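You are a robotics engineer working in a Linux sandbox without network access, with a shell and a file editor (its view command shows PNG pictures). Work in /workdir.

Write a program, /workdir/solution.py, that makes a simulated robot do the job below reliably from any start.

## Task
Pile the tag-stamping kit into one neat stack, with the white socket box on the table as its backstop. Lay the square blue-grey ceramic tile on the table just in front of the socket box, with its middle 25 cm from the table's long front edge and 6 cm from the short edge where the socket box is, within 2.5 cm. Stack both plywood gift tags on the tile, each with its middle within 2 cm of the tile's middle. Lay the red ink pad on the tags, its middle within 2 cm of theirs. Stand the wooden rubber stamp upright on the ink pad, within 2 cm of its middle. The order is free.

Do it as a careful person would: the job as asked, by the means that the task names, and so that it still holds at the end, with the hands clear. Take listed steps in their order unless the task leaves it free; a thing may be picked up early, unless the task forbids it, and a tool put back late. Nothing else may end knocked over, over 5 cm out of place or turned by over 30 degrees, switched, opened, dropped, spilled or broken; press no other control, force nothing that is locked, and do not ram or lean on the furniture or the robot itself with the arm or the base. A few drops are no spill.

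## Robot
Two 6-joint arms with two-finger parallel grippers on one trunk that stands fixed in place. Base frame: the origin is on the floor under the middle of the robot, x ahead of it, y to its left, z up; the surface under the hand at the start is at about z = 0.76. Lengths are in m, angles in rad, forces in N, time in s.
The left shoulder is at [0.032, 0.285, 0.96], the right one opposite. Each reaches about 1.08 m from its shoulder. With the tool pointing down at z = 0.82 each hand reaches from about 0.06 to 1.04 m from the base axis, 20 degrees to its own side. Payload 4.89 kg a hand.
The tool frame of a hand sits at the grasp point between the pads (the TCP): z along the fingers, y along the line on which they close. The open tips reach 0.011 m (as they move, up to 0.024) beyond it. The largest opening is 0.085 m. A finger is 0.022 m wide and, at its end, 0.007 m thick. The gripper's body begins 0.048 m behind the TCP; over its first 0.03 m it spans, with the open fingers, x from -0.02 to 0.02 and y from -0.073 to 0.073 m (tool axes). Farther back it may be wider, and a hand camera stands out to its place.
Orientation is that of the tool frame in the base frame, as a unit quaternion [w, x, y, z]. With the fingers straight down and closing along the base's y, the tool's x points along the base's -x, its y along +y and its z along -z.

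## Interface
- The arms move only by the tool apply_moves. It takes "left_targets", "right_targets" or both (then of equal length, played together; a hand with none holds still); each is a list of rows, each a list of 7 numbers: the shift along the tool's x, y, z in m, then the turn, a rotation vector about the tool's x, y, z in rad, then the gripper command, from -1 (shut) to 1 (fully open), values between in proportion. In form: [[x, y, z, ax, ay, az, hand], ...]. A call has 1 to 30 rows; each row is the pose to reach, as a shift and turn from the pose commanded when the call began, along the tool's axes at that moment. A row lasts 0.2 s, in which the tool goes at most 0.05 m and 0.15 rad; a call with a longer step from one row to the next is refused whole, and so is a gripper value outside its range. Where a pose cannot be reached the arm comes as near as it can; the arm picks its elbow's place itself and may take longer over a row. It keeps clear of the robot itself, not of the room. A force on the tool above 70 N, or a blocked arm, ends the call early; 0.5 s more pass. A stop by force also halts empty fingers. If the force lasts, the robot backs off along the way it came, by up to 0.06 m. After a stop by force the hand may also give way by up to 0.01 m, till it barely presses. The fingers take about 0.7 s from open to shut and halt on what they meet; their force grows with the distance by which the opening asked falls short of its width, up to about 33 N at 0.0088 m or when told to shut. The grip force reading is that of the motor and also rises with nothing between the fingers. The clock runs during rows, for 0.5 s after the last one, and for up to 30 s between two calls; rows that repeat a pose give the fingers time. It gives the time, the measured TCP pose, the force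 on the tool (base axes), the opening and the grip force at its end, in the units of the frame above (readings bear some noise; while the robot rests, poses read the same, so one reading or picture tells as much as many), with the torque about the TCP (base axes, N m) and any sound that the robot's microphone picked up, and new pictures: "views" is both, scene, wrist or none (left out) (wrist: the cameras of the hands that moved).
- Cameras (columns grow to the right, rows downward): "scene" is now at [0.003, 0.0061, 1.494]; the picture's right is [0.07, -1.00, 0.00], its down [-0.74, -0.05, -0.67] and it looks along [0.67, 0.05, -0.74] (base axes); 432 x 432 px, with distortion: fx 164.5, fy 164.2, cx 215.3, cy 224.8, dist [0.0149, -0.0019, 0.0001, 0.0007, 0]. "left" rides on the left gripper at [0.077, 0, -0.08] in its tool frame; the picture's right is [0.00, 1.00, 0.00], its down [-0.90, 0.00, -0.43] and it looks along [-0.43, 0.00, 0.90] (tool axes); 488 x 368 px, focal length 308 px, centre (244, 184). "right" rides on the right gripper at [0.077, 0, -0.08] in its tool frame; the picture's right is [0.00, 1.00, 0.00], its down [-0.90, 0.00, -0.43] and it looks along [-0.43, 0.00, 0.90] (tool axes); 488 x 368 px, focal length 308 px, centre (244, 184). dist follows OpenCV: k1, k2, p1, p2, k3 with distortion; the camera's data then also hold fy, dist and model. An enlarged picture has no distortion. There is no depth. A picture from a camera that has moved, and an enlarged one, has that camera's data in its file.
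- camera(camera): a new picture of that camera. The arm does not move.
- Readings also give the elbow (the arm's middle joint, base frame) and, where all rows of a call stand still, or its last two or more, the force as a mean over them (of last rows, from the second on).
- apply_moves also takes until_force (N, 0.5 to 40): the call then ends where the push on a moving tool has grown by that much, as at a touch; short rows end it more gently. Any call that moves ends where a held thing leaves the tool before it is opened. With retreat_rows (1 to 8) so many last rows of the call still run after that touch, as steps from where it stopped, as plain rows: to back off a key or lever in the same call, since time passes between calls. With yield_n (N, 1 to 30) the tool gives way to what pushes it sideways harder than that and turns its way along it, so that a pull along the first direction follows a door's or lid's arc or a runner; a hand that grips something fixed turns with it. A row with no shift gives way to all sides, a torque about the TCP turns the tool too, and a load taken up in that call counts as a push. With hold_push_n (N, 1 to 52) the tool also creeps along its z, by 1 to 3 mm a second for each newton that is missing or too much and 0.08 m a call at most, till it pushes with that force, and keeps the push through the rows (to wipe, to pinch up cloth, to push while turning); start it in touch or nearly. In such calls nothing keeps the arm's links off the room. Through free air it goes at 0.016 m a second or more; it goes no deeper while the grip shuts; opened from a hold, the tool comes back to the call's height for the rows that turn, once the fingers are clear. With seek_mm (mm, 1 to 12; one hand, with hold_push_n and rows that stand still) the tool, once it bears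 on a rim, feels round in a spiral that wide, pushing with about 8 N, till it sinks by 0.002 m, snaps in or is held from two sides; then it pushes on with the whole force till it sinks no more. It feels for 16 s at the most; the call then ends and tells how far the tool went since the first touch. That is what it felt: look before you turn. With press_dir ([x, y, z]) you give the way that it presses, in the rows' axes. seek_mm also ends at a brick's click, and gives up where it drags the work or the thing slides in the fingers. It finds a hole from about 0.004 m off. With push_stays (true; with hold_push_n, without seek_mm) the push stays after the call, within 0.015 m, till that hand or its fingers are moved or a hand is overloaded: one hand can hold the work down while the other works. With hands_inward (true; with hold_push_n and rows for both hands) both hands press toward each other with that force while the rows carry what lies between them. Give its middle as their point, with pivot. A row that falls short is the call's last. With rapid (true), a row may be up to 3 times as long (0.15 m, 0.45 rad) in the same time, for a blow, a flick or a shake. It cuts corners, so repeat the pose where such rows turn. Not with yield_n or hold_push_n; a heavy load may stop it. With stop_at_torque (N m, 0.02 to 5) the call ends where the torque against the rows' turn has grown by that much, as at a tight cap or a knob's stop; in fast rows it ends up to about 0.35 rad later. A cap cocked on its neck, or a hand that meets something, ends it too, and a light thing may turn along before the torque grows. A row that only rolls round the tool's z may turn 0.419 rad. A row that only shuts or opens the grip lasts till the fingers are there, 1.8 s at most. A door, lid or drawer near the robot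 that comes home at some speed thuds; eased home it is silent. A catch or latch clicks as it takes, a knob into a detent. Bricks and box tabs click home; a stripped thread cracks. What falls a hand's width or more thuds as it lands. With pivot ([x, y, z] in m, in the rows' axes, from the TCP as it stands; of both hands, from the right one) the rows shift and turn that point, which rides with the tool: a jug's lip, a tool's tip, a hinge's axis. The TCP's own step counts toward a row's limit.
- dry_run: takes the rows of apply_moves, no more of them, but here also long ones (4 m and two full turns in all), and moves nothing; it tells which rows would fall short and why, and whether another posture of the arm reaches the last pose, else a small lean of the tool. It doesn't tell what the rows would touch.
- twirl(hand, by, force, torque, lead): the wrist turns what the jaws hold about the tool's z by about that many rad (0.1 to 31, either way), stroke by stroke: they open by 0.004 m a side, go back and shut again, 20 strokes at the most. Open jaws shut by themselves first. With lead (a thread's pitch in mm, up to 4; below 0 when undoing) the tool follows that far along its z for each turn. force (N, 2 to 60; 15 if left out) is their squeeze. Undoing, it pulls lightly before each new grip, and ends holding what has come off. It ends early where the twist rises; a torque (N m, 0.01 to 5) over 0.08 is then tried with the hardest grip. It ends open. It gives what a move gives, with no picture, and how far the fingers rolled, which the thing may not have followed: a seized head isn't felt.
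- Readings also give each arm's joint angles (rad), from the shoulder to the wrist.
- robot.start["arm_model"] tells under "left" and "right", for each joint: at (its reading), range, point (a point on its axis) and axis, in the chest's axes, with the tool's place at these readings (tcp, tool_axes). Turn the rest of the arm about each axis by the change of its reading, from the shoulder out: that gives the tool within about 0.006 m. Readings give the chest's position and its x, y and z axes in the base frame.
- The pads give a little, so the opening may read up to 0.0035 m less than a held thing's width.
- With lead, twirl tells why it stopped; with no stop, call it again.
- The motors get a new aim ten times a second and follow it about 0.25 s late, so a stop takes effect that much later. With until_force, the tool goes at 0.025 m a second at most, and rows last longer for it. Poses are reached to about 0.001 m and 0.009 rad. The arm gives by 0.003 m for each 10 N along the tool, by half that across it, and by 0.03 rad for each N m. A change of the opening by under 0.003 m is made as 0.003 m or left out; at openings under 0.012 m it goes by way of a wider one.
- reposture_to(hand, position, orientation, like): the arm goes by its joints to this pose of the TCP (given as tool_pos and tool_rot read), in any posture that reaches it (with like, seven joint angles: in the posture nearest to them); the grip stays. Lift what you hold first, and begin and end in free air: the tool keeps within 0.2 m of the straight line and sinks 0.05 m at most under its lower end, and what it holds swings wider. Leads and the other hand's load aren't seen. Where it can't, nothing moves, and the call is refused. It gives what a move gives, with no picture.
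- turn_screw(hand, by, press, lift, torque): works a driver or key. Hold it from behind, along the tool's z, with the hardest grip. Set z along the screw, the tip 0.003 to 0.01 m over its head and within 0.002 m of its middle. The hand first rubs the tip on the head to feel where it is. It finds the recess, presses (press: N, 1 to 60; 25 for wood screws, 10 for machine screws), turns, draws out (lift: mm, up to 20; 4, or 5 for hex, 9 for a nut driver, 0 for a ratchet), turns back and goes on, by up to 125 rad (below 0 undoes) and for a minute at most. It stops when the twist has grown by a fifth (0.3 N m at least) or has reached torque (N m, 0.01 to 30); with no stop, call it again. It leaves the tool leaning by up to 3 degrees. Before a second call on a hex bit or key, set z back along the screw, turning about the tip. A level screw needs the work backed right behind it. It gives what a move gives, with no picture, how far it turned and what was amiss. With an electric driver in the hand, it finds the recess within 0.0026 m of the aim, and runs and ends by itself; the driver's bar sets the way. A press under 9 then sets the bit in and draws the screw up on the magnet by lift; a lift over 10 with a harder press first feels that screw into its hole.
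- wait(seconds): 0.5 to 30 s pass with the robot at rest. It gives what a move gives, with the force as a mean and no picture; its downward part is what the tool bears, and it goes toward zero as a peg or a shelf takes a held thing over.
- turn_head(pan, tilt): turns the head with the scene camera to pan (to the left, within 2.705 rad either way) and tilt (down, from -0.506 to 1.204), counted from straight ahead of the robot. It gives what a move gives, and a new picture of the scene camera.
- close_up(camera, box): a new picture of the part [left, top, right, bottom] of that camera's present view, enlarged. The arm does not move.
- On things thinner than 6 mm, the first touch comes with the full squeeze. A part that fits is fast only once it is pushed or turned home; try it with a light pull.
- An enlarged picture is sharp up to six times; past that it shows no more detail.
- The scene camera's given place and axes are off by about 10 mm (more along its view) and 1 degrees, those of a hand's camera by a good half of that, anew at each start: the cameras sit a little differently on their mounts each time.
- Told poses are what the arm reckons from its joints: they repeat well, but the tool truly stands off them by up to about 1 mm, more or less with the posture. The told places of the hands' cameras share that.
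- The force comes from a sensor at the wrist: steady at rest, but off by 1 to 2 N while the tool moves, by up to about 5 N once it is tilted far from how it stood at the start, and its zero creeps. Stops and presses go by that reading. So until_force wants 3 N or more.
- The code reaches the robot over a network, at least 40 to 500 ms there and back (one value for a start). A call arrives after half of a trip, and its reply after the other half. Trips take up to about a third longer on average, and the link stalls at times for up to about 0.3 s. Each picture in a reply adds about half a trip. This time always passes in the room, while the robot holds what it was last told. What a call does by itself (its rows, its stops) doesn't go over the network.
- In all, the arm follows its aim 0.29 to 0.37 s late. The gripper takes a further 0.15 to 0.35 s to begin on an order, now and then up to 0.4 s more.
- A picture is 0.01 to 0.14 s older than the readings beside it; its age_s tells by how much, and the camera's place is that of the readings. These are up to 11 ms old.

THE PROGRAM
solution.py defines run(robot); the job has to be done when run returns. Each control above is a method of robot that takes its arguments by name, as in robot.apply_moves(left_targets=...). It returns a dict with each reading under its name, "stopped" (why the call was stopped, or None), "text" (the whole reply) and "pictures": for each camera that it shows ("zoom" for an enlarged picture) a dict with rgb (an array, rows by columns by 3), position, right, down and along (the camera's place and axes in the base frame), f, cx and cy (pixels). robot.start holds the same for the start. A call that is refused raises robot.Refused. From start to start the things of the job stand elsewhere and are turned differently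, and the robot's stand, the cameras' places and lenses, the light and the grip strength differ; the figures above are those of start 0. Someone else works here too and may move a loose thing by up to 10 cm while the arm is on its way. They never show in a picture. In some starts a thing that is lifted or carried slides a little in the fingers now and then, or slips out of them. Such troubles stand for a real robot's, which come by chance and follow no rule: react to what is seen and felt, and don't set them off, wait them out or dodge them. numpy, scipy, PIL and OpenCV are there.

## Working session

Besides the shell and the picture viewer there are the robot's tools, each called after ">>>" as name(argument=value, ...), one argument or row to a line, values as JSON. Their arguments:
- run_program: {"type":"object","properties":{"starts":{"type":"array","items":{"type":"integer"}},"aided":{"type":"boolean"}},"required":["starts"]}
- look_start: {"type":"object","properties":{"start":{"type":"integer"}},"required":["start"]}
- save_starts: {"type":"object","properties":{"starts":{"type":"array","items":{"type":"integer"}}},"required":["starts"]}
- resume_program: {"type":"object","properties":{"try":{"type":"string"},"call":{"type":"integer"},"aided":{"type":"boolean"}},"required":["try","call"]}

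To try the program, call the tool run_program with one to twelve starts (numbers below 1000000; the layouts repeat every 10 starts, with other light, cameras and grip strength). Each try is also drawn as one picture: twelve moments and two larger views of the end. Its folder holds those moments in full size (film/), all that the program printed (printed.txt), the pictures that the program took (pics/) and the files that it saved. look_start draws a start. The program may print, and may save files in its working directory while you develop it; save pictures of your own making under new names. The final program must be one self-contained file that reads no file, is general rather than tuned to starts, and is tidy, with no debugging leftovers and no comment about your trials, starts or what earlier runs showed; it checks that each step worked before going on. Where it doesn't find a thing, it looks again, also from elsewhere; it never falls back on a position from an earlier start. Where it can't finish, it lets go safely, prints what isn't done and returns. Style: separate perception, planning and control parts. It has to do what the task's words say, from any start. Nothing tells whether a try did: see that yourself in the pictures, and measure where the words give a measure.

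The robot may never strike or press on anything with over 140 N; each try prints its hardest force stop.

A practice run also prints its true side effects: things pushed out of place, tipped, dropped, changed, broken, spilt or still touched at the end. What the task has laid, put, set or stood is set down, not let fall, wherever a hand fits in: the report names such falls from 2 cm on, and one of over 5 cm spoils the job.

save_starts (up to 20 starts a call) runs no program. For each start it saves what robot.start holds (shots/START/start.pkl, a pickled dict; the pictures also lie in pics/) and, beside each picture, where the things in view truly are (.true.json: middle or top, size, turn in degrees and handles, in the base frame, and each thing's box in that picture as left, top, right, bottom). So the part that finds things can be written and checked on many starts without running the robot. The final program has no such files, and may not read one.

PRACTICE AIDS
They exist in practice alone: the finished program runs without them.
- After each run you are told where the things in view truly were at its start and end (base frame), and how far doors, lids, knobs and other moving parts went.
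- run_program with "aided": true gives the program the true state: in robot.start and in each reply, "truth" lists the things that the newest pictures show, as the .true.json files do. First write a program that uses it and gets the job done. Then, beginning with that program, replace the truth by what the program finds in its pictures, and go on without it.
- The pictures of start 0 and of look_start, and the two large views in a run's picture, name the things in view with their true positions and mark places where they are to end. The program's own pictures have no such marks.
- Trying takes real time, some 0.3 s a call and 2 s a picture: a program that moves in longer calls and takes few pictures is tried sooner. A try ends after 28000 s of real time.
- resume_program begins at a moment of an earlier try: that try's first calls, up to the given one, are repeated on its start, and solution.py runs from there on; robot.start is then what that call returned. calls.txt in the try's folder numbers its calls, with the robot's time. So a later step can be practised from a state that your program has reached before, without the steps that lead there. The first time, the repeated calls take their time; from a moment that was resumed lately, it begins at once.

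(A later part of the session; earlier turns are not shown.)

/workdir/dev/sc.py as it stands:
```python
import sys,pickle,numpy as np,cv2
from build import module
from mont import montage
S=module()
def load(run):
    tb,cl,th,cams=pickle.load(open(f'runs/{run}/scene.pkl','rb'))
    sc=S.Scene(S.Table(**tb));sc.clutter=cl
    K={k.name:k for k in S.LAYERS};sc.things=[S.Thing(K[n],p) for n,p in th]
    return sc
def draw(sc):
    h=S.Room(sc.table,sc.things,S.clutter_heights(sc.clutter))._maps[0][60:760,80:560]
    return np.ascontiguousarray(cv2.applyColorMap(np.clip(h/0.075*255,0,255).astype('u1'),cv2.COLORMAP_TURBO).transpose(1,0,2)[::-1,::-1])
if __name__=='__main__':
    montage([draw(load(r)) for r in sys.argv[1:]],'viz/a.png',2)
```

```bash
cd /workdir && cat src/b_vision.py; cat dev/t_plan.py; cat dev/debug.py; cat dev/build.py
```

```text
# ======================================================================
# Perception: what one picture shows
# ======================================================================

GOOD_LIKENESS = 0.5
PARTLY, MOSTLY = 0.3, 0.6  # shares of an outline that are in sight


def ramp(values, low, high):
    return np.clip((values - low) / (high - low), 0, 1).astype(np.float32)


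def sample(image, pixels, outside=0.0):
    """Image values at an N x M array of pixel positions."""
    return cv2.remap(image.astype(np.float32, copy=False), pixels.astype(np.float32), None,
                     cv2.INTER_LINEAR, borderValue=outside)


def widen(mask, pixels):
    disc = cv2.getStructuringElement(cv2.MORPH_ELLIPSE, (2 * pixels + 1,) * 2)
    return cv2.dilate(mask.astype(np.uint8), disc) > 0


@dataclass(eq=False)
class Camera:
    mount: np.ndarray  # the true camera frame in the told one
    cast: np.ndarray = None  # the table's colour ratios in this camera


class View:
    """A picture with its geometry, and its colours relative to the table's.

    The colours are log(red / green), log(blue / green) and log(green).
    """

    def __init__(self, picture, camera, table=None, hand=None):
        self.camera = camera
        self.told = rigid(picture["position"])
        self.told[:3, :3] = np.array([picture[axis] for axis in ("right", "down", "along")]).T
        self.focal = picture["f"]
        self.centre = np.array([picture["cx"], picture["cy"]]) - 0.5
        rgb = cv2.GaussianBlur(picture["rgb"].astype(np.float32), (0, 0), 0.7)
        self.shape = rgb.shape[:2]
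        self.fingers = self._hand_mask(*hand) if hand else np.zeros(self.shape, bool)
        self.on_table = np.ones(self.shape, bool)
        if table:
            pixels = np.dstack(np.meshgrid(*map(np.arange, self.shape[::-1])))
            self.on_table = table.holds(self.onto_plane(pixels, table.height))
        red, green, blue = cv2.split(np.log(rgb + 4))
        colours = np.dstack([red - green, blue - green, green])
        colours -= self._table_colour(colours, remember=table is not None)
        self._make_maps(*cv2.split(colours), saturated=rgb.max(axis=2) > 245)

    def _hand_mask(self, tool, opening):
        mask = np.zeros(self.shape, np.uint8)
        for low, high in hand_boxes(opening)[:6]:
            corners = transform(tool, np.array(list(itertools.product(*zip(low, high)))))
            cv2.fillConvexPoly(mask, cv2.convexHull(self.project(corners).astype(np.int32)), 1)
        return widen(mask, 3)

    def _table_colour(self, colours, remember):
        chosen = colours[self.on_table & ~self.fingers]
        if len(chosen) < 2000:
            chosen = colours[~self.fingers]
        if self.camera.cast is None:
            colour = np.median(chosen, axis=0)
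            self.camera.cast = colour[:2] if remember else None
            return colour
        alike = np.abs(chosen[:, :2] - self.camera.cast).max(axis=1) < 0.06
        if alike.sum() < 2000:
            return np.r_[self.camera.cast, np.percentile(chosen[:, 2], 75)].astype(np.float32)
        return np.median(chosen[alike], axis=0)

    def _make_maps(self, red, blue, light, saturated):
        wood = ramp(-blue, 0.03, 0.19) * ramp(blue, -0.75, -0.6) * ramp(red, -0.12, -0.06)
        orange = ramp(red - 0.1 * light, 0.11, 0.16)
        self.maps = {
            "blue": ramp(-red, 0.0, 0.11) * ramp(red, -0.3, -0.22)
            * ramp(-np.abs(blue - 0.01), -0.14, -0.08) * ramp(light, -0.9, -0.6),
            "wood": wood * ramp(light, -1.9, -1.5),
            "red": ramp(red, 0.08, 0.45) * ramp(blue, -0.22, -0.12),
            "rim": ramp(-blue, 0.0, 0.35),
            "off table": ramp(-blue, 0.0, 0.12),
            "table": 1.5 * np.minimum(np.exp(light + blue), 1.15),
        }
        self.cues = {TILE: self.maps["blue"], TAG: self.maps["wood"] * (1 - orange),
                     PAD: self.maps["red"], STAMP: self.maps["wood"] * orange}
        dark = light < -0.9
        covered = dark | (self.maps["wood"] > 0.7) | (self.maps["red"] > 0.5)
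        self.blind = {TILE: self.fingers | covered | saturated | (light > 0.3),
                      TAG: self.fingers | dark, PAD: self.fingers, STAMP: self.fingers}
        self.foreign = (light < -0.55) | (np.hypot(red, blue) > 0.22)

    @property
    def pose(self):
        return self.told @ self.camera.mount

    def project(self, points):
        pose = self.pose
        local = (points - pose[:3, 3]) @ pose[:3, :3]
        return self.focal * local[..., :2] / np.maximum(local[..., 2:], 0.01) + self.centre

    def onto_plane(self, pixels, height):
        pose = self.pose
        rays = (pixels - self.centre) / self.focal @ pose[:3, :2].T + pose[:3, 2]
        return pose[:3, 3] + rays * (height - pose[2, 3]) / np.minimum(rays[..., 2:], -0.01)

    def scale(self, point):
        """Pixels per metre at this point."""
        pose = self.pose
        return self.focal / max((point - pose[:3, 3]) @ pose[:3, 2], 0.05)

    def hulls(self, pose, parts):
        return [cv2.convexHull(self.project(transform(pose, part)).astype(np.float32))
                for part in parts]

    def silhouette(self, things, solid=True):
        mask = np.zeros(self.shape, np.uint8)
        for thing in things:
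            for hull in self.hulls(thing.pose, thing.kind.solid if solid else thing.kind.shown):
                cv2.fillConvexPoly(mask, np.round(hull).astype(np.int32), 1)
        return mask > 0


@dataclass
class Edges:
    """Points of a model's outline, and the pixels at which they show."""
    view: View
    points: np.ndarray
    normals: np.ndarray
    pixels: np.ndarray
    visible: float  # the share of the outline that nothing hides
    found: float  # the share of that at which an edge shows

    def errors(self, pose):
        shown = self.view.project(transform(pose, self.points))
        return np.sum((shown - self.pixels) * self.normals, axis=1)


def outline(view, thing):
    """Points on a thing's outline (in its own frame) and their outward normals."""
    hulls = view.hulls(thing.pose, thing.kind.shown)
    points, normals = [], []
    for index, part in enumerate(thing.kind.shown):
        shown = view.project(transform(thing.pose, part))
        ring = cv2.convexHull(shown.astype(np.float32), returnPoints=False).ravel()
        others = hulls[:index] + hulls[index + 1:]
        for first, second in zip(ring, np.roll(ring, -1)):
            run = shown[second] - shown[first]
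            count = max(1, round(np.linalg.norm(part[second] - part[first]) / 0.004))
            for share in (np.arange(count) + 0.5) / count:
                pixel = tuple(shown[first] + share * run)
                if all(cv2.pointPolygonTest(hull, pixel, False) < 0 for hull in others):
                    points.append(part[first] + share * (part[second] - part[first]))
                    normals.append((run[1], -run[0]))
    normals = np.array(normals)
    return np.array(points), normals / (np.linalg.norm(normals, axis=1, keepdims=True) + 1e-9)


def find_edges(view, pose, points, normals, colour, blind, reach):
    """Search along each normal, within reach pixels, for where a colour ends."""
    expected = view.project(transform(pose, points))
    steps = np.arange(-np.ceil(reach) - 2, np.ceil(reach) + 2.1, 0.5)
    probes = expected[:, None] + steps[:, None] * normals[:, None]
    profile, hidden = sample(colour, probes), sample(blind, probes, 1.0) > 0.2
    hidden = ndimage.maximum_filter1d(hidden, 9, axis=1)[:, 4:-4]
    drop = np.where(hidden, 0, profile[:, :-8] - profile[:, 8:])
    steps = steps[4:-4]
    best = np.argmax(drop * (1 - 0.4 * np.abs(steps) / steps[-1]), axis=1)
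    peak = drop[np.arange(len(best)), best]
    near = np.abs(steps - steps[best, None]) <= 2.5
    weights = np.maximum(drop - 0.6 * peak[:, None], 0) * near + 1e-9
    offsets = weights @ steps / weights.sum(axis=1)
    good, clear = peak > 0.35, ~hidden[:, len(steps) // 2]
    pixels = expected + offsets[:, None] * normals
    return Edges(view, points[good], normals[good], pixels[good],
                 clear.mean(), (good & clear).sum() / max(clear.sum(), 1))


def thing_edges(view, thing, blind, reach):
    return find_edges(view, thing.pose, *outline(view, thing),
                      view.maps[thing.kind.colour], blind, reach)


def align(view, thing, blind, vary, spread):
    """The thing with its outline fitted to the picture.

    vary(pose, change) applies the free parameters; spread is how far each
    may be expected to be off.
    """
    scale, start = view.scale(thing.middle), thing.pose
    change = np.zeros(len(spread))
    for reach in (0.007, 0.004, 0.002, 0.0015):
        edges = thing_edges(view, thing, blind, max(reach * scale, 2))
        if len(edges.points) < 8:
            break
        change = least_squares(
            lambda x: np.r_[edges.errors(vary(start, x)), x / spread], change,
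            x_scale=spread, loss="cauchy", f_scale=max(0.3 * reach * scale, 0.7), max_nfev=15).x
        thing = replace(thing, pose=vary(start, change))
    return thing


def align_resting(view, thing, blind):
    return align(view, thing, blind, lambda pose, x: moved(pose, (x[0], x[1], 0), x[2]),
                 np.array([0.01, 0.01, 0.2]))


def likeness(view, thing, blind, in_sight=PARTLY):
    """How well the picture bears a thing out: 0 to 1, or None if too little is in sight."""
    scale = view.scale(thing.middle)
    edges = thing_edges(view, thing, blind, max(0.0012 * scale, 1))
    inside = view.silhouette([thing], solid=False) & ~blind
    if edges.visible < in_sight or inside.sum() < 30:
        return None
    return edges.found * float(np.mean(view.maps[thing.kind.colour][inside] > 0.4))


def resting_poses(kind, height):
    """The ways in which a thing of this kind may rest on a level surface."""
    turn = 2 * np.pi if kind is TAG else kind.period
    poses = [rigid(height * UP, yaw * UP) for yaw in np.arange(0, turn - 0.01, np.pi / 18)]
    if kind is STAMP:
        fallen = rigid((0, kind.size[2] / 2, height + kind.size[1] / 2), (np.pi / 2, 0, 0))
        poses += [rigid(turn=yaw * UP) @ fallen for yaw in np.arange(0, 6.28, np.pi / 12)]
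    return poses


def match_blob(view, kind, blob, blind, height):
    """The resting pose whose silhouette best covers a blob of the kind's colour."""
    rows, columns = np.nonzero(blob)
    level = height + kind.size[2] / 2
    anchor = view.onto_plane(np.array([columns.mean(), rows.mean()]), level)
    zoom = min(1.0, 600 / view.scale(anchor))
    pad = int(0.075 * view.scale(anchor) * zoom) + 4
    corner = np.array([columns.min(), rows.min()]) * zoom - pad - 3
    size = (np.array([np.ptp(columns), np.ptp(rows)]) * zoom).astype(int) + 2 * pad + 7
    evidence = np.where(blind, 0, 2 * view.cues[kind] - 1).astype(np.float32)
    evidence = cv2.warpAffine(evidence, np.c_[np.eye(2) * zoom, -corner], tuple(map(int, size)))
    best = (0.0, None)
    for pose in resting_poses(kind, height):
        pose = moved(pose, (anchor[0], anchor[1], 0))
        stencil = np.zeros((2 * pad + 1, 2 * pad + 1), np.uint8)
        for hull in view.hulls(pose, kind.shown):
            hull = (hull - view.project(anchor)) * zoom + pad
            cv2.fillConvexPoly(stencil, np.round(hull * 8).astype(np.int32), 1, shift=3)
        stencil = (stencil - 1.5 * (widen(stencil, 2) > stencil)).astype(np.float32)
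        _, score, _, place = cv2.minMaxLoc(cv2.matchTemplate(evidence, stencil, cv2.TM_CCORR))
        score /= np.abs(stencil).sum() + 1
        if score > best[0]:
            shift = view.onto_plane((corner + place + pad) / zoom, level) - anchor
            best = (score, Thing(kind, moved(pose, shift)))
    return best[1] if best[0] > 0.15 else None


def detect(view, kind, table, blind, in_sight=PARTLY):
    """The things of one kind in a picture, as (likeness, thing), best first."""
    found = []
    for _ in range(LAYERS.count(kind)):
        cue = ((view.cues[kind] > 0.5) & ~blind).astype(np.uint8)
        cue = cv2.morphologyEx(cue, cv2.MORPH_OPEN, np.ones((3, 3), np.uint8))
        count, labels, stats, centres = cv2.connectedComponentsWithStats(cue)
        options = []
        for label in 1 + np.argsort(-stats[1:count, cv2.CC_STAT_AREA]):
            place = view.onto_plane(centres[label], table.height + kind.size[2] / 2)
            area = stats[label, cv2.CC_STAT_AREA] / view.scale(place) ** 2
            share = area / (kind.size[0] * kind.size[1])
            if not (0.08 < share < 5 and table.holds(place)) or len(options) > 3:
                continue
            thing = match_blob(view, kind, labels == label, blind, table.height)
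            if thing is None or not table.holds(thing.middle):
                continue
            variants = [replace(thing, pose=moved(thing.pose, yaw=turn))
                        for turn in ((0, np.pi) if kind is TAG else (0,))]
            fits = [align_resting(view, align_resting(view, v, blind), blind) for v in variants]
            options.append(max(((likeness(view, fit, blind, in_sight) or 0, fit) for fit in fits),
                               key=lambda option: option[0]))
        best = max(options, key=lambda option: option[0], default=(0, None))
        if best[0] < GOOD_LIKENESS:
            break
        found.append(best)
        blind = blind | widen(view.silhouette([best[1]]), 1)
    return found


def find_table(view, panorama, height):
    """The table corner within reach, from the two edges that meet there.

    The front edge is the one whose wooden rim runs on in the panorama.
    """
    cell, count, side = 0.006, 400, 100
    grid = (np.dstack(np.meshgrid(np.arange(count), np.arange(count))) - count / 2) * cell
    best = (0.0, None)
    for yaw in np.radians(np.arange(0, 360, 1.5)):
        first, second = direction(yaw), direction(yaw + np.pi / 2)
        points = (0.8, 0, height) + grid @ np.array([first, second])
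        off = sample(view.maps["off table"], view.project(points), np.nan)
        steps = [np.nan_to_num(np.roll(off, 2, axis) - np.roll(off, -1, axis)) for axis in (0, 1)]
        runs = [cv2.blur(steps[0], (side, 1), anchor=(0, 0)),
                cv2.blur(steps[1], (1, side), anchor=(0, 0))]
        inside = cv2.blur(np.nan_to_num(off), (side, side), anchor=(0, 0))
        score = np.sqrt(np.maximum(runs[0], 0) * np.maximum(runs[1], 0)) - inside
        score[np.linalg.norm(points[..., :2], axis=2) > 1.1] = 0
        row, column = np.unravel_index(np.argmax(score), score.shape)
        if score[row, column] > best[0]:
            best = (score[row, column], points[row, column], first, second)
    if best[0] < 0.25:
        return None

    def far_rim(table):
        strip = np.dstack(np.meshgrid(np.arange(0.85, 1.3, 0.01), np.arange(-0.08, 0.05, 0.005)))
        pixels = panorama.project(table.corner + strip @ table.axes[:2])
        return sample(panorama.maps["rim"], pixels).max(axis=0).mean()

    _, corner, first, second = best
    return max(Table(corner, first, second), Table(corner, second, first), key=far_rim)


def table_edges(view, table, reach):
    """Where the table's top ends, relative to the corner."""
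    points, normals = [], []
    for run, inward, length in ((table.along, table.inward, 0.8), (table.inward, table.along, 0.3)):
        line = np.arange(0.01, length, 0.01)[:, None] * run
        here, ahead, inside = (view.project(table.corner + line + 0.001 * step)
                               for step in (0, run, inward))
        across = (ahead - here)[:, ::-1] * (1, -1)
        across *= np.sign(np.sum(across * (here - inside), axis=1, keepdims=True))
        points += list(line)
        normals += list(across / (np.linalg.norm(across, axis=1, keepdims=True) + 1e-9))
    return find_edges(view, rigid(table.corner), np.array(points), np.array(normals),
                      view.maps["table"], view.fingers, reach * view.scale(table.point(*GOAL)))


def find_in_hand(view, thing, tool):
    """Where a held thing now is, after any slide or turn in the fingers."""
    blind = view.blind[thing.kind] if thing.kind is not TILE else view.fingers
    pivot = tool @ rigid((0, 0, 0.015))
    back = np.linalg.inv(pivot)

    def vary(pose, x):
        return pivot @ rigid(x[:3], x[3:]) @ back @ pose

    def contrast(change):
        guess = replace(thing, pose=vary(thing.pose, change))
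        points, normals = outline(view, guess)
        probes = view.project(transform(guess.pose, points))[:, None] + normals[:, None] * [[-7], [7]]
        inner, outer = sample(view.maps[thing.kind.colour], probes).T
        seen = sample(blind, probes, 1.0).max(axis=1) < 0.5
        return np.sum((inner - outer)[seen]) / (seen.sum() + 10) - np.abs(change) @ [2, 2, 4, 0, 0.1, 0.1]

    change = np.zeros(6)
    choices = {0: np.arange(-0.03, 0.031, 0.003), 2: np.arange(0, 0.016, 0.003),
               4: np.arange(-0.5, 0.51, 0.1), 5: np.arange(-0.35, 0.36, 0.07)}
    for axis, values in list(choices.items()) * 2:
        change = max((np.where(np.arange(6) == axis, value, change) for value in values), key=contrast)
    guess = replace(thing, pose=vary(thing.pose, change))
    fit = align(view, guess, blind, vary, np.array([0.01, 0.002, 0.002, 0.01, 0.05, 0.05]))
    return fit if (likeness(view, fit, blind) or 0) > 0.35 else None


"""Plan whole jobs offline on surveyed scenes; with a count, on randomly disturbed ones."""
import sys,time,numpy as np
from multiprocessing import Pool
from sc import S,load
RUNS={int(r[-1]):r for r in open('dev/runs.txt').read().split()}
def disturb(sc,t,rng,turn):
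    room=S.Room(sc.table,[o for o in sc.things if o is not t],S.clutter_heights(sc.clutter))
    for _ in range(200):
        pose=S.moved(t.pose,rng.uniform(.03,.1)*S.direction(rng.uniform(0,6.3)),rng.uniform(-turn,turn))
        pose[2,3]=sc.table.height
        pts=S.transform(pose,S.body_points(t.kind))
        if sc.table.holds(pts,.01).all() and (room.under(pts,.006)==0).all(): t.pose=pose;return
def slip(sc,P,m,rng):
    a=m.approach;way=[a.pose,*m.route]+[S.shifted(m.spot,x) for x in m.lane]
    path=S.densify(way);near=S.densify(way[-5:]) if m.lane else path
    path=near if rng.random()<.6 else path
    for _ in range(50):
        pose=S.moved(a.holding(path[rng.integers(len(path))]).pose,np.r_[rng.normal(0,.008,2),0],rng.normal(0,.2))
        if a.thing.kind is S.STAMP and rng.random()<.7:
            pose=S.rigid(pose[:3,3]+np.r_[rng.normal(0,.03,2),0],rng.uniform(0,6.3)*S.UP)@S.rigid((0,.03,0),(np.pi/2,0,0))
        old=a.thing.pose;sc.put(a.thing,pose);t=a.thing;pts=S.transform(t.pose,S.body_points(t.kind))
        if sc.table.holds(t.middle,.012) and S.Room(sc.table,[],P.clutter).clears(pts,0).all() and (t.kind is not S.STAMP or t.normal[2]>.97): return '  moved by slip %s (%.3f %.3f) y%.0f tilt%.0f z%.3f'%(t.kind.name,*sc.table.coordinates(t.middle)[:2],np.degrees(S.bearing(t.pose[:,0 if t.upright else 2]))-45,np.degrees(t.tilt),t.bottom-sc.table.height)
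        t.pose=old
    sc.put(a.thing,a.holding(m.spot).pose);return ''
def play(sc,event=None,rng=None):
    P=S.Planner(sc);loc=lambda p:'(%.3f %.3f)'%tuple(sc.table.coordinates(p)[:2]);n=0;slips=0;out=[];high=0;T=time.time()
    while len(P.stack())<5 and n<(30 if rng else 18):
        t0=time.time();m=P.next_move();n+=1
        if m is None: out.append('  NONE');break
        if event and event(n,m): out.append('  moved %s to %s y%.0f'%(m.approach.thing.kind.name,loc(m.approach.thing.middle),np.degrees(m.approach.thing.yaw)-45));continue
        a=m.approach;P.arm=a.arm;P.note_attempt(a)
        d='  %4.1fs %s %s %s h%.0f l%.0f o%.0f'%(time.time()-t0,a.arm.side,a.thing.kind.name,loc(a.thing.middle),np.degrees(a.pose[3]),np.degrees(a.pose[4]),a.opening*1000)
        if isinstance(m,S.Carry):
            z=max(a.holding(p).bottom for p in m.route)-.76;high+=z>.05
            d+=' off%.0f -> %s%s h%.0f z%.3f'%(a.grip[0,3]*1000,'STACK%+.0f'%(m.lane[1]@sc.table.along*1000) if m.lane else '',loc(a.holding(m.spot).middle),np.degrees(m.spot[3]),z)
            if rng and slips<3 and rng.random()<.35: slips+=1;d+='\n'+slip(sc,P,m,rng)
            else: sc.put(a.thing,a.holding(m.spot).pose)
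        else:
            d+=' slide %s'%(m.shift@sc.table.axes.T).round(3);a.thing.pose=sc._rested(S.replace(a.thing,pose=S.moved(a.thing.pose,m.shift)),sc.supports(a.thing)).pose
        out.append(d)
    return len(P.stack())==5,n,high,time.time()-T,out
def case(k):
    rng=np.random.default_rng(k);sc=load(RUNS[k%10])
    if k<10: return (k,)+play(sc)
    if k>=10000: return (k,)+play(sc,rng=rng)
    if k>=1000:
        C=load(RUNS[rng.integers(10)]).table;sc.table=C;done=[]
        for t in sc.things:
            room=S.Room(C,done,S.clutter_heights(sc.clutter))
            while True:
                a,b=rng.uniform(.04,.6 if t.kind is S.PAD else .43),rng.uniform(.04,.3)
                t.pose=S.rigid(C.point(a,b),(np.pi/4+(k>=5000)*rng.uniform(-3.2,3.2))*S.UP);pts=S.transform(t.pose,S.body_points(t.kind))
                far=min(np.linalg.norm(t.middle-(.032,.285*s,.96)) for s in(1,-1))
                if C.holds(pts,-.001).all() and (room.under(pts,.003)==0).all() and far<(1.08 if t.kind is S.PAD else 1.0) and np.hypot(a-.06,b-.25)>.065: break
            done.append(t)
        head='  moved: '+' '.join('%s(%.3f %.3f)'%(t.kind.name[-4:],*C.coordinates(t.middle)[:2]) for t in sc.things)+str(C.corner[:2].round(2))
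        r=play(sc);r[-1].insert(0,head);return (k,)+r
    when=rng.integers(1,7)
    def event(n,m):
        if n==when: disturb(sc,m.approach.thing,rng,(0,.5)[k//10%2]);return True
    return (k,)+play(sc,event)
if __name__=='__main__':
    ks=eval(sys.argv[1]);v=len(sys.argv)>2
    with Pool(2) as p:
        res=[]
        for k,ok,n,high,T,out in p.imap(case,ks):
            res.append((ok,n,high>0,T))
            if v or not ok or high or n>(16 if k>=10000 else 11):
                print(k,ok,n,'high',high,'%.0fs'%T);print('\n'.join(out if v else [l for l in '\n'.join(out).split('\n') if 'moved' in l or 'z0.09' in l]+out[-2:]*(not ok)),flush=True)
    print(len(res),np.mean(res,0).round(2))
# ---- development recorder
import pickle, time
_run = run
_NAMES = {'tile': 'drip tile', 'gift tag': 'plywood gift tag', 'ink pad': 'ink pad', 'stamp': 'rubber stamp'}
class _Proxy:
    def __init__(s, robot):
        s._r = robot; s.Refused = robot.Refused; s.start = robot.start
        s.log = [dict(name='start', kw={}, r={k: v for k, v in robot.start.items()})]
        s.truth = []
    def __getattr__(s, name):
        f = getattr(s._r, name)
        def call(**kw):
            r = f(**kw)
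            s.log.append(dict(name=name, kw=kw, r=dict(r)))
            if r.get('pictures'): s.truth = r.get('truth') or []
            st = r.get('stopped')
            if st and 'as was asked' not in st: print('  #%d STOP' % (len(s.log) - 1), st[:200])
            return r
        return call
def _loc(scene, p): return '(%.3f %.3f %.3f)' % tuple(scene.table.coordinates(np.array(p)))
def _err(t):
    c = [x for x in _P.truth if x['name'] == _NAMES[t.kind.name]]
    if not c: return ''
    x = min(c, key=lambda x: np.linalg.norm(x['centre'] - t.middle))
    return 'e%s,%.0f t%s' % (((t.middle - x['centre']) * 1000).round().astype(int), np.degrees(wrap(t.yaw - np.radians(x['yaw']), t.kind.period)), x.get('tilt'))
def _bad(t):
    c = [np.linalg.norm(x['centre'] - t.middle) for x in _P.truth if x['name'] == _NAMES[t.kind.name]]
    return c and min(c) > 0.0045
_update = Scene.update
def _upd(self, view):
    before = {id(t): t.middle for t in self.things}
    seen = _update(self, view)
    out = []
    for t in self.things:
        d = np.linalg.norm(t.middle - before.get(id(t), 0 * UP))
        if d > 0.004 or (t in seen and view.scale(t.middle) > CLOSE_VIEW and _P.truth and _bad(t)):
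            out.append('%s%s %s' % (t.kind.name[-4:], (' MOVED %.0f to %s' % (d * 1000, _loc(self, t.middle))) if d > .004 else '', _err(t)))
    if out: print('  #%d' % (len(_P.log) - 1), ' | '.join(out))
    return seen
Scene.update = _upd
_fih = find_in_hand
def find_in_hand(view, thing, tool):
    f = _fih(view, thing, tool)
    if f is None: print('  #%d in hand: not found' % (len(_P.log) - 1), _err(thing))
    elif _bad(f) or _bad(thing) or f.distance(thing) > .004 or f.tilt > .04: print('  #%d in hand tilt %.0f' % (len(_P.log) - 1, np.degrees(f.tilt)), (tool[:3, :3].T @ (f.middle - thing.middle) * 1000).round(1), np.degrees(wrap(f.yaw - thing.yaw)).round(), _err(f))
    return f
def _wrap_move(name):
    f = getattr(Job, name)
    def g(self, hand, move):
        a = move.approach
        d = '%s %s %s %s h%.0f l%.0f o%.0f' % (name[0], a.arm.side[0].upper(), a.thing.kind.name[-5:] + (' TILT%.0f' % np.degrees(a.thing.tilt) if a.thing.tilt > .02 else ''), _loc(self.scene, a.thing.middle), np.degrees(a.pose[3]), np.degrees(a.pose[4]), a.opening * 1000)
        if name == 'carry': d += ' off%.0f -> %s%s h%.0f z%.3f' % (a.grip[0, 3] * 1000, 'STACK%+.0f' % (move.lane[1] @ self.scene.table.along * 1000) if move.lane else '', _loc(self.scene, a.holding(move.spot).middle), np.degrees(move.spot[3]), max(a.holding(p).bottom for p in move.route) - self.scene.table.height)
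        else: d += ' by %s' % (move.shift @ self.scene.table.axes.T).round(3)
        print('#%d' % len(_P.log), d)
        f(self, hand, move)
        if name == 'carry' and abs(hand.pose[2] - move.spot[2]) > .003: print('  down dz %.1f' % ((hand.pose[2] - move.spot[2]) * 1000))
    setattr(Job, name, g)
_wrap_move('carry'); _wrap_move('slide')
_survey = Job.survey
def _sv(self):
    _survey(self)
    _P.truth = [t for e in _P.log for t in e['r'].get('truth') or []]
    print('survey z %.4f site %s corner %s' % (self.scene.table.height, self.planner.site.round(3), self.scene.table.corner[:2].round(4)), ' | '.join('%s %s' % (t.kind.name[-4:], _err(t)) for t in self.scene.things if _bad(t)))
    pickle.dump((self.scene.table.__dict__, self.scene.clutter, [(t.kind.name, t.pose) for t in self.scene.things], {k: c.__dict__ for k, c in self.cameras.items()}), open('scene.pkl', 'wb'))
Job.survey = _sv
def run(robot):
    global _P
    _P = _Proxy(robot)
    try: _run(_P)
    finally:
        print('calls', len(_P.log), 'cpu %.0f' % time.process_time())
        if type(robot).__name__ != 'Replay': pickle.dump(_P.log, open('log.pkl', 'wb'))
import glob,sys
def source(): return ''.join(open(f).read() for f in sorted(glob.glob('/workdir/src/*.py')))
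def module():
    import types
    open('/tmp/sol_mod.py','w').write(source())
    import importlib.util
    spec=importlib.util.spec_from_file_location('sol_mod','/tmp/sol_mod.py');m=importlib.util.module_from_spec(spec);sys.modules['sol_mod']=m;spec.loader.exec_module(m);return m
if __name__=='__main__':
    s=source().rstrip()+'\n'
    for extra in sys.argv[1:]: s+='\n\n'+open(f'/workdir/dev/{extra}.py').read()
    open('/workdir/solution.py','w').write(s)
```

```bash
cd /workdir && python3 dev/build.py debug && cp -r src /tmp/src_v3 && OMP_NUM_THREADS=1 timeout 500 python3 dev/t_plan.py "[10028,10033,10052,10037]" v
```

```text
10028 False 9 high 0 71s
   3.0s left stamp (0.075 0.182) h45 l0 o44 off-0 -> (0.480 0.050) h45 z0.028
  moved by slip stamp (0.464 0.019) y-110 tilt90 z0.000
   0.1s right tile (0.240 0.095) h45 l0 o85 off0 -> STACK-0(0.047 0.243) h-45 z0.016
   0.3s right gift tag (0.217 0.212) h46 l10 o68 off0 -> STACK-0(0.047 0.243) h-45 z0.018
   0.1s right gift tag (0.099 0.071) h45 l10 o68 off0 -> STACK-0(0.047 0.243) h-45 z0.021
   0.1s left ink pad (0.373 0.087) h45 l5 o78 off0 -> STACK-11(0.047 0.243) h-45 z0.024
  moved by slip ink pad (0.311 0.102) y-6 tilt0 z0.000
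   0.1s left ink pad (0.311 0.102) h39 l5 o78 off0 -> STACK-11(0.047 0.243) h-45 z0.024
  moved by slip ink pad (0.030 0.188) y-103 tilt11 z0.000
   0.6s left ink pad (0.030 0.188) h-58 l5 o78 off-1 -> (0.180 0.169) h-58 z0.016
   0.1s right ink pad (0.180 0.169) h-58 l0 o78 off0 -> STACK-11(0.047 0.243) h-45 z0.024
  NONE
10033 False 9 high 0 3s
   0.8s right gift tag (0.072 0.174) h45 l10 o68 off0 -> (0.220 0.070) h135 z0.028
  moved by slip gift tag (0.184 0.106) y-106 tilt0 z0.000
   1.4s left tile (0.319 0.099) h-45 l5 o85 off0 -> STACK+0(0.047 0.243) h-45 z0.028
   0.6s left gift tag (0.184 0.106) h-61 l10 o68 off0 -> STACK+0(0.047 0.243) h-45 z0.028
   0.1s left gift tag (0.111 0.045) h45 l10 o68 off0 -> STACK+0(0.047 0.243) h-45 z0.021
   0.1s right ink pad (0.184 0.179) h45 l0 o78 off0 -> STACK-11(0.047 0.243) h-45 z0.024
   0.0s left stamp (0.343 0.166) h44 l5 o44 off0 -> STACK+0(0.041 0.243) h-45 z0.039
  moved by slip stamp (0.166 0.187) y-121 tilt90 z0.000
   0.2s right stamp (0.166 0.187) h-76 l-50 o68 off8 -> (0.200 0.190) h-76 z0.016
   0.0s right stamp (0.200 0.190) h14 l0 o44 off0 -> STACK+0(0.041 0.243) h-45 z0.039
  moved by slip stamp (0.050 0.168) y-29 tilt90 z0.000
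  NONE
10052 False 8 high 0 2s
   1.2s left tile (0.416 0.121) h-45 l0 o85 off0 -> STACK-0(0.047 0.243) h-45 z0.028
   0.1s left gift tag (0.091 0.057) h45 l10 o68 off0 -> STACK-0(0.047 0.243) h-45 z0.018
   0.1s left gift tag (0.340 0.216) h45 l10 o68 off0 -> STACK-0(0.047 0.243) h-45 z0.021
   0.2s left ink pad (0.554 0.099) h45 l5 o78 off0 -> STACK-16(0.047 0.243) h-45 z0.024
  moved by slip ink pad (0.026 0.213) y-66 tilt0 z0.012
   0.1s left ink pad (0.026 0.213) h-21 l0 o78 off0 -> STACK-16(0.047 0.243) h-45 z0.026
  moved by slip ink pad (0.034 0.204) y-94 tilt0 z0.012
   0.2s left ink pad (0.034 0.204) h-49 l0 o78 off-0 -> STACK-16(0.047 0.243) h-45 z0.026
   0.0s left stamp (0.338 0.075) h45 l0 o44 off0 -> STACK-0(0.045 0.241) h-45 z0.039
  moved by slip stamp (0.067 0.172) y-175 tilt90 z0.000
  NONE
10037 False 9 high 0 66s
   0.8s left stamp (0.109 0.171) h45 l0 o44 off0 -> (0.340 0.050) h45 z0.016
   0.1s left tile (0.241 0.121) h-45 l5 o85 off0 -> STACK+0(0.047 0.243) h-45 z0.016
  moved by slip tile (0.074 0.149) y-9 tilt0 z0.000
   0.1s right tile (0.074 0.149) h36 l0 o85 off0 -> STACK+0(0.047 0.243) h-45 z0.016
   0.1s right gift tag (0.186 0.213) h45 l10 o68 off0 -> STACK+0(0.047 0.243) h-45 z0.018
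  moved by slip gift tag (0.047 0.146) y94 tilt0 z0.000
   0.1s right gift tag (0.047 0.146) h-41 l10 o68 off0 -> STACK+0(0.047 0.243) h-45 z0.018
   0.1s right gift tag (0.086 0.045) h45 l10 o68 off0 -> STACK+0(0.047 0.243) h-45 z0.021
   0.5s left ink pad (0.523 0.087) h45 l25 o78 off3 -> STACK-11(0.047 0.243) h-45 z0.024
   0.0s left stamp (0.340 0.050) h45 l5 o44 off0 -> STACK+0(0.045 0.241) h-45 z0.039
  moved by slip stamp (0.028 0.220) y-59 tilt90 z0.027
  NONE
4 [ 0.    8.75  0.   35.77]
```

>>> run_program(
  starts=[20,21,25,26],
  aided=true,
)

```text
start 20: the program ran to its end; ended at 374 s after 165 calls; force stops 0; side effects: none; picture: runs/015_start20/film.png
truly, at the start (base frame, m): drip tile middle [0.718, 0.046, 0.763], turned -135.0 degrees; craft table top top [1.248, 0.166, 0.76], turned -135.0 degrees; plywood gift tag middle [0.634, -0.125, 0.761], turned -135.0 degrees; plywood gift tag middle [0.556, -0.071, 0.761], turned -135.0 degrees; ink pad middle [0.994, 0.119, 0.767], turned -135.0 degrees; rubber stamp middle [0.739, -0.052, 0.792], turned -135.0 degrees; glue gun plug middle [0.757, -0.262, 0.803], turned -135.0 degrees; glue gun cord middle [0.908, -0.313, 0.768]; tumbler middle [0.841, -0.728, 0.866], turned -135.0 degrees
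truly, at the end (base frame, m): drip tile middle [0.687, -0.195, 0.763], turned 135.0 degrees; craft table top top [1.248, 0.166, 0.76], turned -135.0 degrees; plywood gift tag middle [0.689, -0.196, 0.77], turned 135.0 degrees; plywood gift tag middle [0.685, -0.196, 0.767], turned -45.0 degrees; ink pad middle [0.685, -0.198, 0.779], turned 135.0 degrees; rubber stamp middle [0.678, -0.199, 0.819], turned 135.0 degrees; pencil middle [0.378, -0.689, 0.824], turned -132.0 degrees; foam bud middle [0.392, -0.767, 0.839], turned -135.0 degrees; foam bud middle [0.428, -0.803, 0.839], turned -135.0 degrees; foam bud tray middle [0.41, -0.82, 0.835], turned -135.0 degrees
truly, parts that move: glue gun switch turns from -12 (shut) to 12 (open) degrees: 12 at the start, 12 to 12 on the way, 12 at the end
survey z 0.7610 site [0.047 0.243] corner [ 0.4796 -0.0583] 
  #30  tag e[-4 -4  2],0 t0
  #32  tag e[-4 -4  2],0 t0
#33 c R t tag (0.059 0.158 0.001) h45 l10 o68 off0 -> (0.140 0.070 0.001) h-45 z0.016
#47 c R tile (0.240 0.096 0.003) h45 l0 o85 off-0 -> STACK+0(0.047 0.243 0.003) h-45 z0.042
Setback: the jaws stopped at 0.064 m instead of 0.075 m
  #53 tile MOVED 92 to (0.307 0.160 0.003) e[ 0 -1  1],-0 t0
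#59 c R tile (0.306 0.160 0.003) h45 l0 o85 off0 -> STACK+0(0.047 0.243 0.003) h-45 z0.028
#79 c R t tag (0.043 0.064 0.001) h45 l-10 o68 off-0 -> STACK+0(0.047 0.243 0.007) h135 z0.018
#97 c R t tag (0.139 0.070 0.001) h-45 l10 o68 off0 -> STACK+0(0.048 0.244 0.010) h-45 z0.021
#116 c L k pad (0.489 0.240 0.007) h35 l30 o85 off4 -> (0.420 0.170 0.007) h35 z0.016
#130 c L k pad (0.422 0.170 0.007) h45 l0 o78 off0 -> STACK-13(0.047 0.244 0.019) h-45 z0.024
#150 c L stamp (0.188 0.179 0.032) h46 l0 o44 off-0 -> STACK+0(0.040 0.241 0.059) h-45 z0.039
The kit is stacked.
calls 166 cpu 37

start 21: the program ran to its end; ended at 361 s after 171 calls; force stops 0; side effects: none; picture: runs/015_start21/film.png
truly, at the start (base frame, m): drip tile middle [0.815, 0.09, 0.763], turned -135.0 degrees; craft table top top [1.354, 0.202, 0.76], turned -135.0 degrees; plywood gift tag middle [0.836, -0.025, 0.761], turned -135.0 degrees; plywood gift tag middle [0.729, -0.043, 0.761], turned -135.0 degrees; ink pad middle [1.064, 0.189, 0.767], turned -135.0 degrees; rubber stamp middle [0.929, 0.067, 0.792], turned -135.0 degrees; glue gun plug middle [0.863, -0.226, 0.803], turned -135.0 degrees; glue gun cord middle [1.014, -0.278, 0.768]
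truly, at the end (base frame, m): drip tile middle [0.792, -0.16, 0.763], turned 135.0 degrees; craft table top top [1.354, 0.202, 0.76], turned -135.0 degrees; plywood gift tag middle [0.792, -0.161, 0.77], turned 135.0 degrees; ink pad middle [0.791, -0.161, 0.779], turned 135.0 degrees; rubber stamp middle [0.786, -0.164, 0.819], turned 136.0 degrees; pencil middle [0.484, -0.654, 0.824], turned -132.0 degrees; foam bud middle [0.499, -0.732, 0.839], turned -135.0 degrees; foam bud middle [0.463, -0.767, 0.839], turned -135.0 degrees; foam bud middle [0.534, -0.767, 0.839], turned -135.0 degrees; foam bud tray middle [0.516, -0.785, 0.835], turned -135.0 degrees; foam bud middle [0.499, -0.802, 0.839], turned -135.0 degrees; foam bud middle [0.569, -0.802, 0.839], turned -135.0 degrees; foam bud middle [0.534, -0.838, 0.839], turned -135.0 degrees
truly, parts that move: loaded glue stick slides from 0 (shut) to 62 (open) mm: 0 at the start, 0 to 0 on the way, 0 at the end
survey z 0.7604 site [0.047 0.243] corner [ 0.5862 -0.0221] 
#33 c R tile (0.240 0.082 0.003) h45 l0 o85 off-0 -> STACK+0(0.047 0.243 0.003) h-45 z0.016
#53 c R t tag (0.084 0.115 0.001) h45 l10 o68 off0 -> STACK+0(0.047 0.243 0.007) h-45 z0.018
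  #59 STOP stopped in row 7 (right hand): the held thing left the tool; the commanded pose is now the measured one
Setback: the load slipped out of the fingers
  #62  tag MOVED 19 to (0.046 0.176 0.005) e[-2  0  1],0 t5
#68 c R t tag TILT5 (0.047 0.176 0.005) h-45 l10 o68 off-0 -> (0.060 0.070 0.005) h-45 z0.016
#82 c R t tag (0.172 0.178 0.001) h45 l10 o68 off0 -> STACK+0(0.047 0.243 0.007) h-45 z0.018
#99 c R t tag (0.060 0.071 0.001) h-45 l10 o68 off0 -> STACK+0(0.047 0.243 0.010) h-45 z0.021
#118 c L k pad (0.485 0.188 0.007) h-155 l-45 o85 off-14 -> (0.180 0.170 0.007) h-155 z0.042
  #127  pad MOVED 6 to (0.184 0.166 0.007) e[-3  0  1],0 t0
  #131 tamp MOVED 6 to (0.302 0.172 0.032) e[-8  3  1],-25 t0
  #132 tamp e[-8  3  1],-25 t0
#135 c R k pad (0.185 0.167 0.007) h36 l0 o78 off0 -> STACK-9(0.046 0.243 0.019) h-45 z0.024
  #151 tamp MOVED 7 to (0.302 0.179 0.032) e[-3 -2  1],-6 t0
#156 c L stamp (0.304 0.180 0.032) h44 l15 o44 off2 -> STACK+0(0.041 0.241 0.059) h-45 z0.039
The kit is stacked.
calls 172 cpu 35

start 25: the program ran to its end; ended at 292 s after 135 calls; force stops 0; side effects: none; picture: runs/015_start25/film.png
truly, at the start (base frame, m): drip tile middle [0.743, 0.021, 0.763], turned -135.0 degrees; craft table top top [1.283, 0.131, 0.76], turned -135.0 degrees; plywood gift tag middle [0.689, -0.115, 0.761], turned -135.0 degrees; plywood gift tag middle [0.602, -0.075, 0.761], turned -135.0 degrees; ink pad middle [0.823, 0.106, 0.767], turned -135.0 degrees; rubber stamp middle [0.907, -0.111, 0.792], turned -135.0 degrees; glue gun plug middle [0.792, -0.297, 0.803], turned -135.0 degrees; glue gun cord middle [0.944, -0.348, 0.768]
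truly, at the end (base frame, m): drip tile middle [0.722, -0.229, 0.763], turned 135.0 degrees; craft table top top [1.283, 0.131, 0.76], turned -135.0 degrees; plywood gift tag middle [0.723, -0.23, 0.767], turned 135.0 degrees; plywood gift tag middle [0.723, -0.23, 0.77], turned 135.0 degrees; ink pad middle [0.722, -0.23, 0.779], turned 135.0 degrees; rubber stamp middle [0.716, -0.232, 0.819], turned 135.0 degrees; pencil middle [0.414, -0.725, 0.824], turned -132.0 degrees; foam bud middle [0.428, -0.802, 0.839], turned -135.0 degrees; foam bud middle [0.463, -0.838, 0.839], turned -135.0 degrees; foam bud tray middle [0.446, -0.856, 0.835], turned -135.0 degrees
truly, parts that move: glue gun switch turns from -12 (shut) to 12 (open) degrees: 12 at the start, 12 to 12 on the way, 12 at the end; glue gun trigger slides from 0 (shut) to 10 (open) mm: -0 at the start, -0 to -0 on the way, -0 at the end
survey z 0.7607 site [0.047 0.243] corner [ 0.516  -0.0922] 
  #29 tamp MOVED 50 to (0.308 0.302 0.013) e[ 40  24 -18],-70 t0
#33 c R t tag (0.105 0.139 0.001) h45 l10 o68 off0 -> (0.180 0.190 0.001) h45 z0.016
  #41 tamp e[ 40  24 -18],-70 t0
  #43 tamp MOVED 51 to (0.263 0.289 0.032) e[0 1 1],-7 t0
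#47 c R tile (0.240 0.081 0.003) h45 l0 o85 off-0 -> STACK-0(0.047 0.243 0.003) h-45 z0.016
#67 c R t tag (0.181 0.189 0.001) h45 l10 o68 off0 -> STACK-0(0.047 0.241 0.007) h-45 z0.018
#84 c R t tag (0.072 0.049 0.001) h45 l10 o68 off0 -> STACK-0(0.047 0.242 0.010) h-45 z0.021
#101 c R k pad (0.357 0.078 0.007) h45 l5 o78 off0 -> STACK-15(0.047 0.242 0.019) h-45 z0.024
#121 c R stamp (0.262 0.290 0.032) h45 l0 o44 off-0 -> STACK-0(0.041 0.240 0.059) h-45 z0.039
The kit is stacked.
calls 136 cpu 29

start 26: the program ran to its end; ended at 1780 s after 686 calls; force stops 0; side effects: stamp tipped; picture: runs/015_start26/film.png
truly, at the start (base frame, m): drip tile middle [0.822, 0.013, 0.763], turned -135.0 degrees; craft table top top [1.319, 0.166, 0.76], turned -135.0 degrees; plywood gift tag middle [0.733, -0.104, 0.761], turned -135.0 degrees; plywood gift tag middle [0.688, -0.074, 0.761], turned -135.0 degrees; ink pad middle [1.022, 0.126, 0.767], turned -135.0 degrees; rubber stamp middle [0.779, 0.098, 0.792], turned -135.0 degrees; glue gun plug middle [0.827, -0.262, 0.803], turned -135.0 degrees; glue gun cord middle [0.979, -0.313, 0.768]
truly, at the end (base frame, m): drip tile middle [0.757, -0.196, 0.763], turned 135.0 degrees; craft table top top [1.319, 0.166, 0.76], turned -135.0 degrees; plywood gift tag middle [0.759, -0.198, 0.77], turned 135.0 degrees; plywood gift tag middle [0.757, -0.197, 0.767], turned 135.0 degrees; ink pad middle [0.761, -0.201, 0.779], turned 135.0 degrees; rubber stamp middle [0.751, -0.198, 0.806], turned -57.0 degrees; pencil middle [0.449, -0.689, 0.824], turned -132.0 degrees; foam bud middle [0.463, -0.767, 0.839], turned -135.0 degrees; foam bud middle [0.499, -0.803, 0.839], turned -135.0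 degrees; foam bud tray middle [0.481, -0.82, 0.835], turned -135.0 degrees; foam bud middle [0.534, -0.838, 0.839], turned -135.0 degrees
truly, parts that move: loaded glue stick slides from 0 (shut) to 62 (open) mm: 0 at the start, 0 to 0 on the way, 0 at the end
,82 t107
  #312 tamp e[ 1  3 -5],81 t107
  #317 tamp e[ 1  3 -5],81 t107
  #322 tamp e[ 1  3 -5],82 t107
  #327 tamp e[ 1  3 -5],82 t107
  #332 tamp e[ 1  2 -5],82 t107
  #337 tamp e[ 1  3 -5],82 t107
  #342 tamp e[ 1  2 -5],82 t107
  #347 tamp e[ 1  3 -5],82 t107
  #352 tamp e[ 1  3 -5],82 t107
  #357 tamp e[ 1  2 -5],82 t107
  #362 tamp e[ 1  3 -5],81 t107
  #367 tamp e[ 1  2 -5],82 t107
  #372 tamp e[ 1  3 -5],82 t107
  #377 tamp e[ 1  3 -5],82 t107
  #382 tamp e[ 1  3 -5],82 t107
  #387 tamp e[ 1  3 -5],82 t107
  #392 tamp e[ 1  3 -5],82 t107
  #397 tamp e[ 1  3 -5],82 t107
  #402 tamp e[ 1  2 -5],82 t107
  #407 tamp e[ 1  3 -5],82 t107
  #412 tamp e[ 1  3 -5],82 t107
  #417 tamp e[ 1  3 -5],82 t107
  #422 tamp e[ 1  2 -5],82 t107
  #427 tamp e[ 1  2 -5],82 t107
  #432 tamp e[ 1  2 -5],82 t107
  #437 tamp e[ 1  3 -5],81 t107
  #442 tamp e[ 1  2 -5],82 t107
  #447 tamp e[ 1  3 -5],82 t107
  #452 tamp e[ 1  3 -5],82 t107
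  #457 tamp e[ 1  3 -5],82 t107
  #462 tamp e[ 1  3 -5],82 t107
  #467 tamp e[ 1  3 -5],82 t107
  #472 tamp e[ 1  3 -5],82 t107
  #477 tamp e[ 1  3 -5],82 t107
  #482 tamp e[ 1  3 -5],82 t107
  #487 tamp e[ 1  3 -5],82 t107
  #492 tamp e[ 1  3 -5],82 t107
  #497 tamp e[ 1  3 -5],82 t107
  #502 tamp e[ 1  2 -5],82 t107
  #507 tamp e[ 1  3 -5],82 t107
  #512 tamp e[ 1  2 -5],82 t107
  #517 tamp e[ 1  2 -5],82 t107
  #522 tamp e[ 1  3 -5],82 t107
  #527 tamp e[ 1  3 -5],82 t107
  #532 tamp e[ 1  2 -5],82 t107
  #537 tamp e[ 1  3 -5],82 t107
  #542 tamp e[ 1  2 -5],82 t107
  #547 tamp e[ 1  3 -5],81 t107
  #552 tamp e[ 1  2 -5],82 t107
  #557 tamp e[ 1  3 -5],81 t107
  #562 tamp e[ 1  2 -5],82 t107
  #567 tamp e[ 1  3 -5],82 t107
  #572 tamp e[ 1  2 -5],82 t107
  #577 tamp e[ 1  2 -5],82 t107
  #582 tamp e[ 1  2 -5],82 t107
  #587 tamp e[ 1  3 -5],82 t107
  #592 tamp e[ 1  2 -5],82 t107
  #597 tamp e[ 1  2 -5],82 t107
  #602 tamp e[ 1  3 -5],82 t107
  #607 tamp e[ 1  2 -5],82 t107
  #612 tamp e[ 1  3 -5],81 t107
  #617 tamp e[ 1  3 -5],82 t107
  #622 tamp e[ 1  2 -5],82 t107
  #627 tamp e[ 1  3 -5],82 t107
  #632 tamp e[ 1  2 -5],82 t107
  #637 tamp e[ 1  2 -5],82 t107
  #642 tamp e[ 1  3 -5],82 t107
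  #647 tamp e[ 0  2 -5],82 t107
  #652 tamp e[ 1  3 -5],82 t107
  #657 tamp e[ 1  3 -5],82 t107
  #662 tamp e[ 1  3 -5],82 t107
  #667 tamp e[ 1  3 -5],81 t107
  #672 tamp e[ 1  3 -5],81 t107
  #677 tamp e[ 1  3 -5],82 t107
  #682 tamp e[ 1  2 -5],82 t107
Stopped because too many steps came to nothing. Not on the stack: stamp.
calls 687 cpu 233
```

```bash
cd /workdir && head -60 runs/015_start26/printed.txt
```

```text
survey z 0.7614 site [0.047 0.243] corner [ 0.554  -0.0605] 
#33 s R t tag (0.096 0.160 0.001) h-14 l0 o40 by [0.    0.025 0.   ]
#44 c R t tag (0.099 0.181 0.001) h44 l10 o68 off0 -> (0.220 0.250 0.001) h-1 z0.016
#59 c R tile (0.241 0.142 0.003) h45 l0 o85 off0 -> STACK-0(0.047 0.243 0.003) h-45 z0.016
#78 c R t tag (0.086 0.106 0.001) h46 l10 o68 off0 -> STACK-0(0.047 0.242 0.007) h-45 z0.018
#95 c R t tag (0.221 0.251 0.001) h0 l10 o68 off0 -> STACK-0(0.046 0.243 0.010) h-45 z0.021
  #99 STOP stopped in row 8 (right hand): the held thing left the tool; the commanded pose is now the measured one
Setback: the load slipped out of the fingers
  #102 tile e[ 4 -3  1],-0 t0 |  tag MOVED 36 to (0.143 0.203 0.001) e[ 2 -1  2],1 t0
  #107 tile e[ 4 -3  1],-0 t0
#108 c R t tag (0.143 0.203 0.001) h2 l10 o68 off0 -> STACK-0(0.047 0.244 0.010) h-45 z0.021
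  #126  pad MOVED 91 to (0.549 0.232 0.007) e[2 3 2],-0 t0
#132 s L k pad (0.549 0.232 0.007) h136 l-50 o40 by [-0.   -0.04  0.  ]
  #142  pad MOVED 5 to (0.544 0.193 0.007) e[-1 -2  2],-0 t0
#145 c L k pad (0.544 0.193 0.007) h-154 l-45 o85 off6 -> (0.240 0.190 0.007) h-154 z0.016
#161 c R k pad (0.247 0.188 0.007) h44 l0 o78 off-0 -> STACK-16(0.046 0.243 0.019) h-45 z0.024
#180 c R stamp (0.272 0.050 0.032) h46 l0 o44 off0 -> STACK-0(0.040 0.240 0.059) h-45 z0.039
  down dz -3.4
  #192  pad MOVED 6 to (0.046 0.249 0.019) e[ 2 -1  2],1 t0 | tamp MOVED 4 to (0.039 0.236 0.059) e[-1 -1 15],-2 t107
  #196 tamp MOVED 20 to (0.042 0.236 0.040) e[ 1  2 -5],82 t107
  #202 tamp e[ 1  3 -5],82 t107
  #207 tamp e[ 1  2 -5],82 t107
  #212 tamp e[ 1  3 -5],82 t107
  #217 tamp e[ 1  2 -5],82 t107
  #222 tamp e[ 1  3 -5],82 t107
  #227 tamp e[ 1  3 -5],82 t107
  #232 tamp e[ 1  3 -5],82 t107
  #237 tamp e[ 1  3 -5],82 t107
  #242 tamp e[ 1  2 -5],82 t107
  #247 tamp e[ 1  3 -5],82 t107
  #252 tamp e[ 1  2 -5],82 t107
  #257 tamp e[ 1  3 -5],82 t107
  #262 tamp e[ 1  3 -5],81 t107
  #267 tamp e[ 1  2 -5],82 t107
  #272 tamp e[ 1  3 -5],82 t107
  #277 tamp e[ 1  3 -5],81 t107
  #282 tamp e[ 1  3 -5],82 t107
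  #287 tamp e[ 1  3 -5],82 t107
  #292 tamp e[ 1  2 -5],82 t107
  #297 tamp e[ 1  2 -5],82 t107
  #302 tamp e[ 1  2 -5],82 t107
  #307 tamp e[ 1  3 -5],82 t107
  #312 tamp e[ 1  3 -5],81 t107
  #317 tamp e[ 1  3 -5],81 t107
  #322 tamp e[ 1  3 -5],82 t107
  #327 tamp e[ 1  3 -5],82 t107
  #332 tamp e[ 1  2 -5],82 t107
  #337 tamp e[ 1  3 -5],82 t107
  #342 tamp e[ 1  2 -5],82 t107
  #347 tamp e[ 1  3 -5],82 t107
  #352 tamp e[ 1  3 -5],82 t107
  #357 tamp e[ 1  2 -5],82 t107
  #362 tamp e[ 1  3 -5],81 t107
  #367 tamp e[ 1  2 -5],82 t107
  #372 tamp e[ 1  3 -5],82 t107
  #377 tamp e[ 1  3 -5],82 t107
  #382 tamp e[ 1  3 -5],82 t107
  #387 tamp e[ 1  3 -5],82 t107
  #392 tamp e[ 1  3 -5],82 t107
  #397 tamp e[ 1  3 -5],82 t107
```

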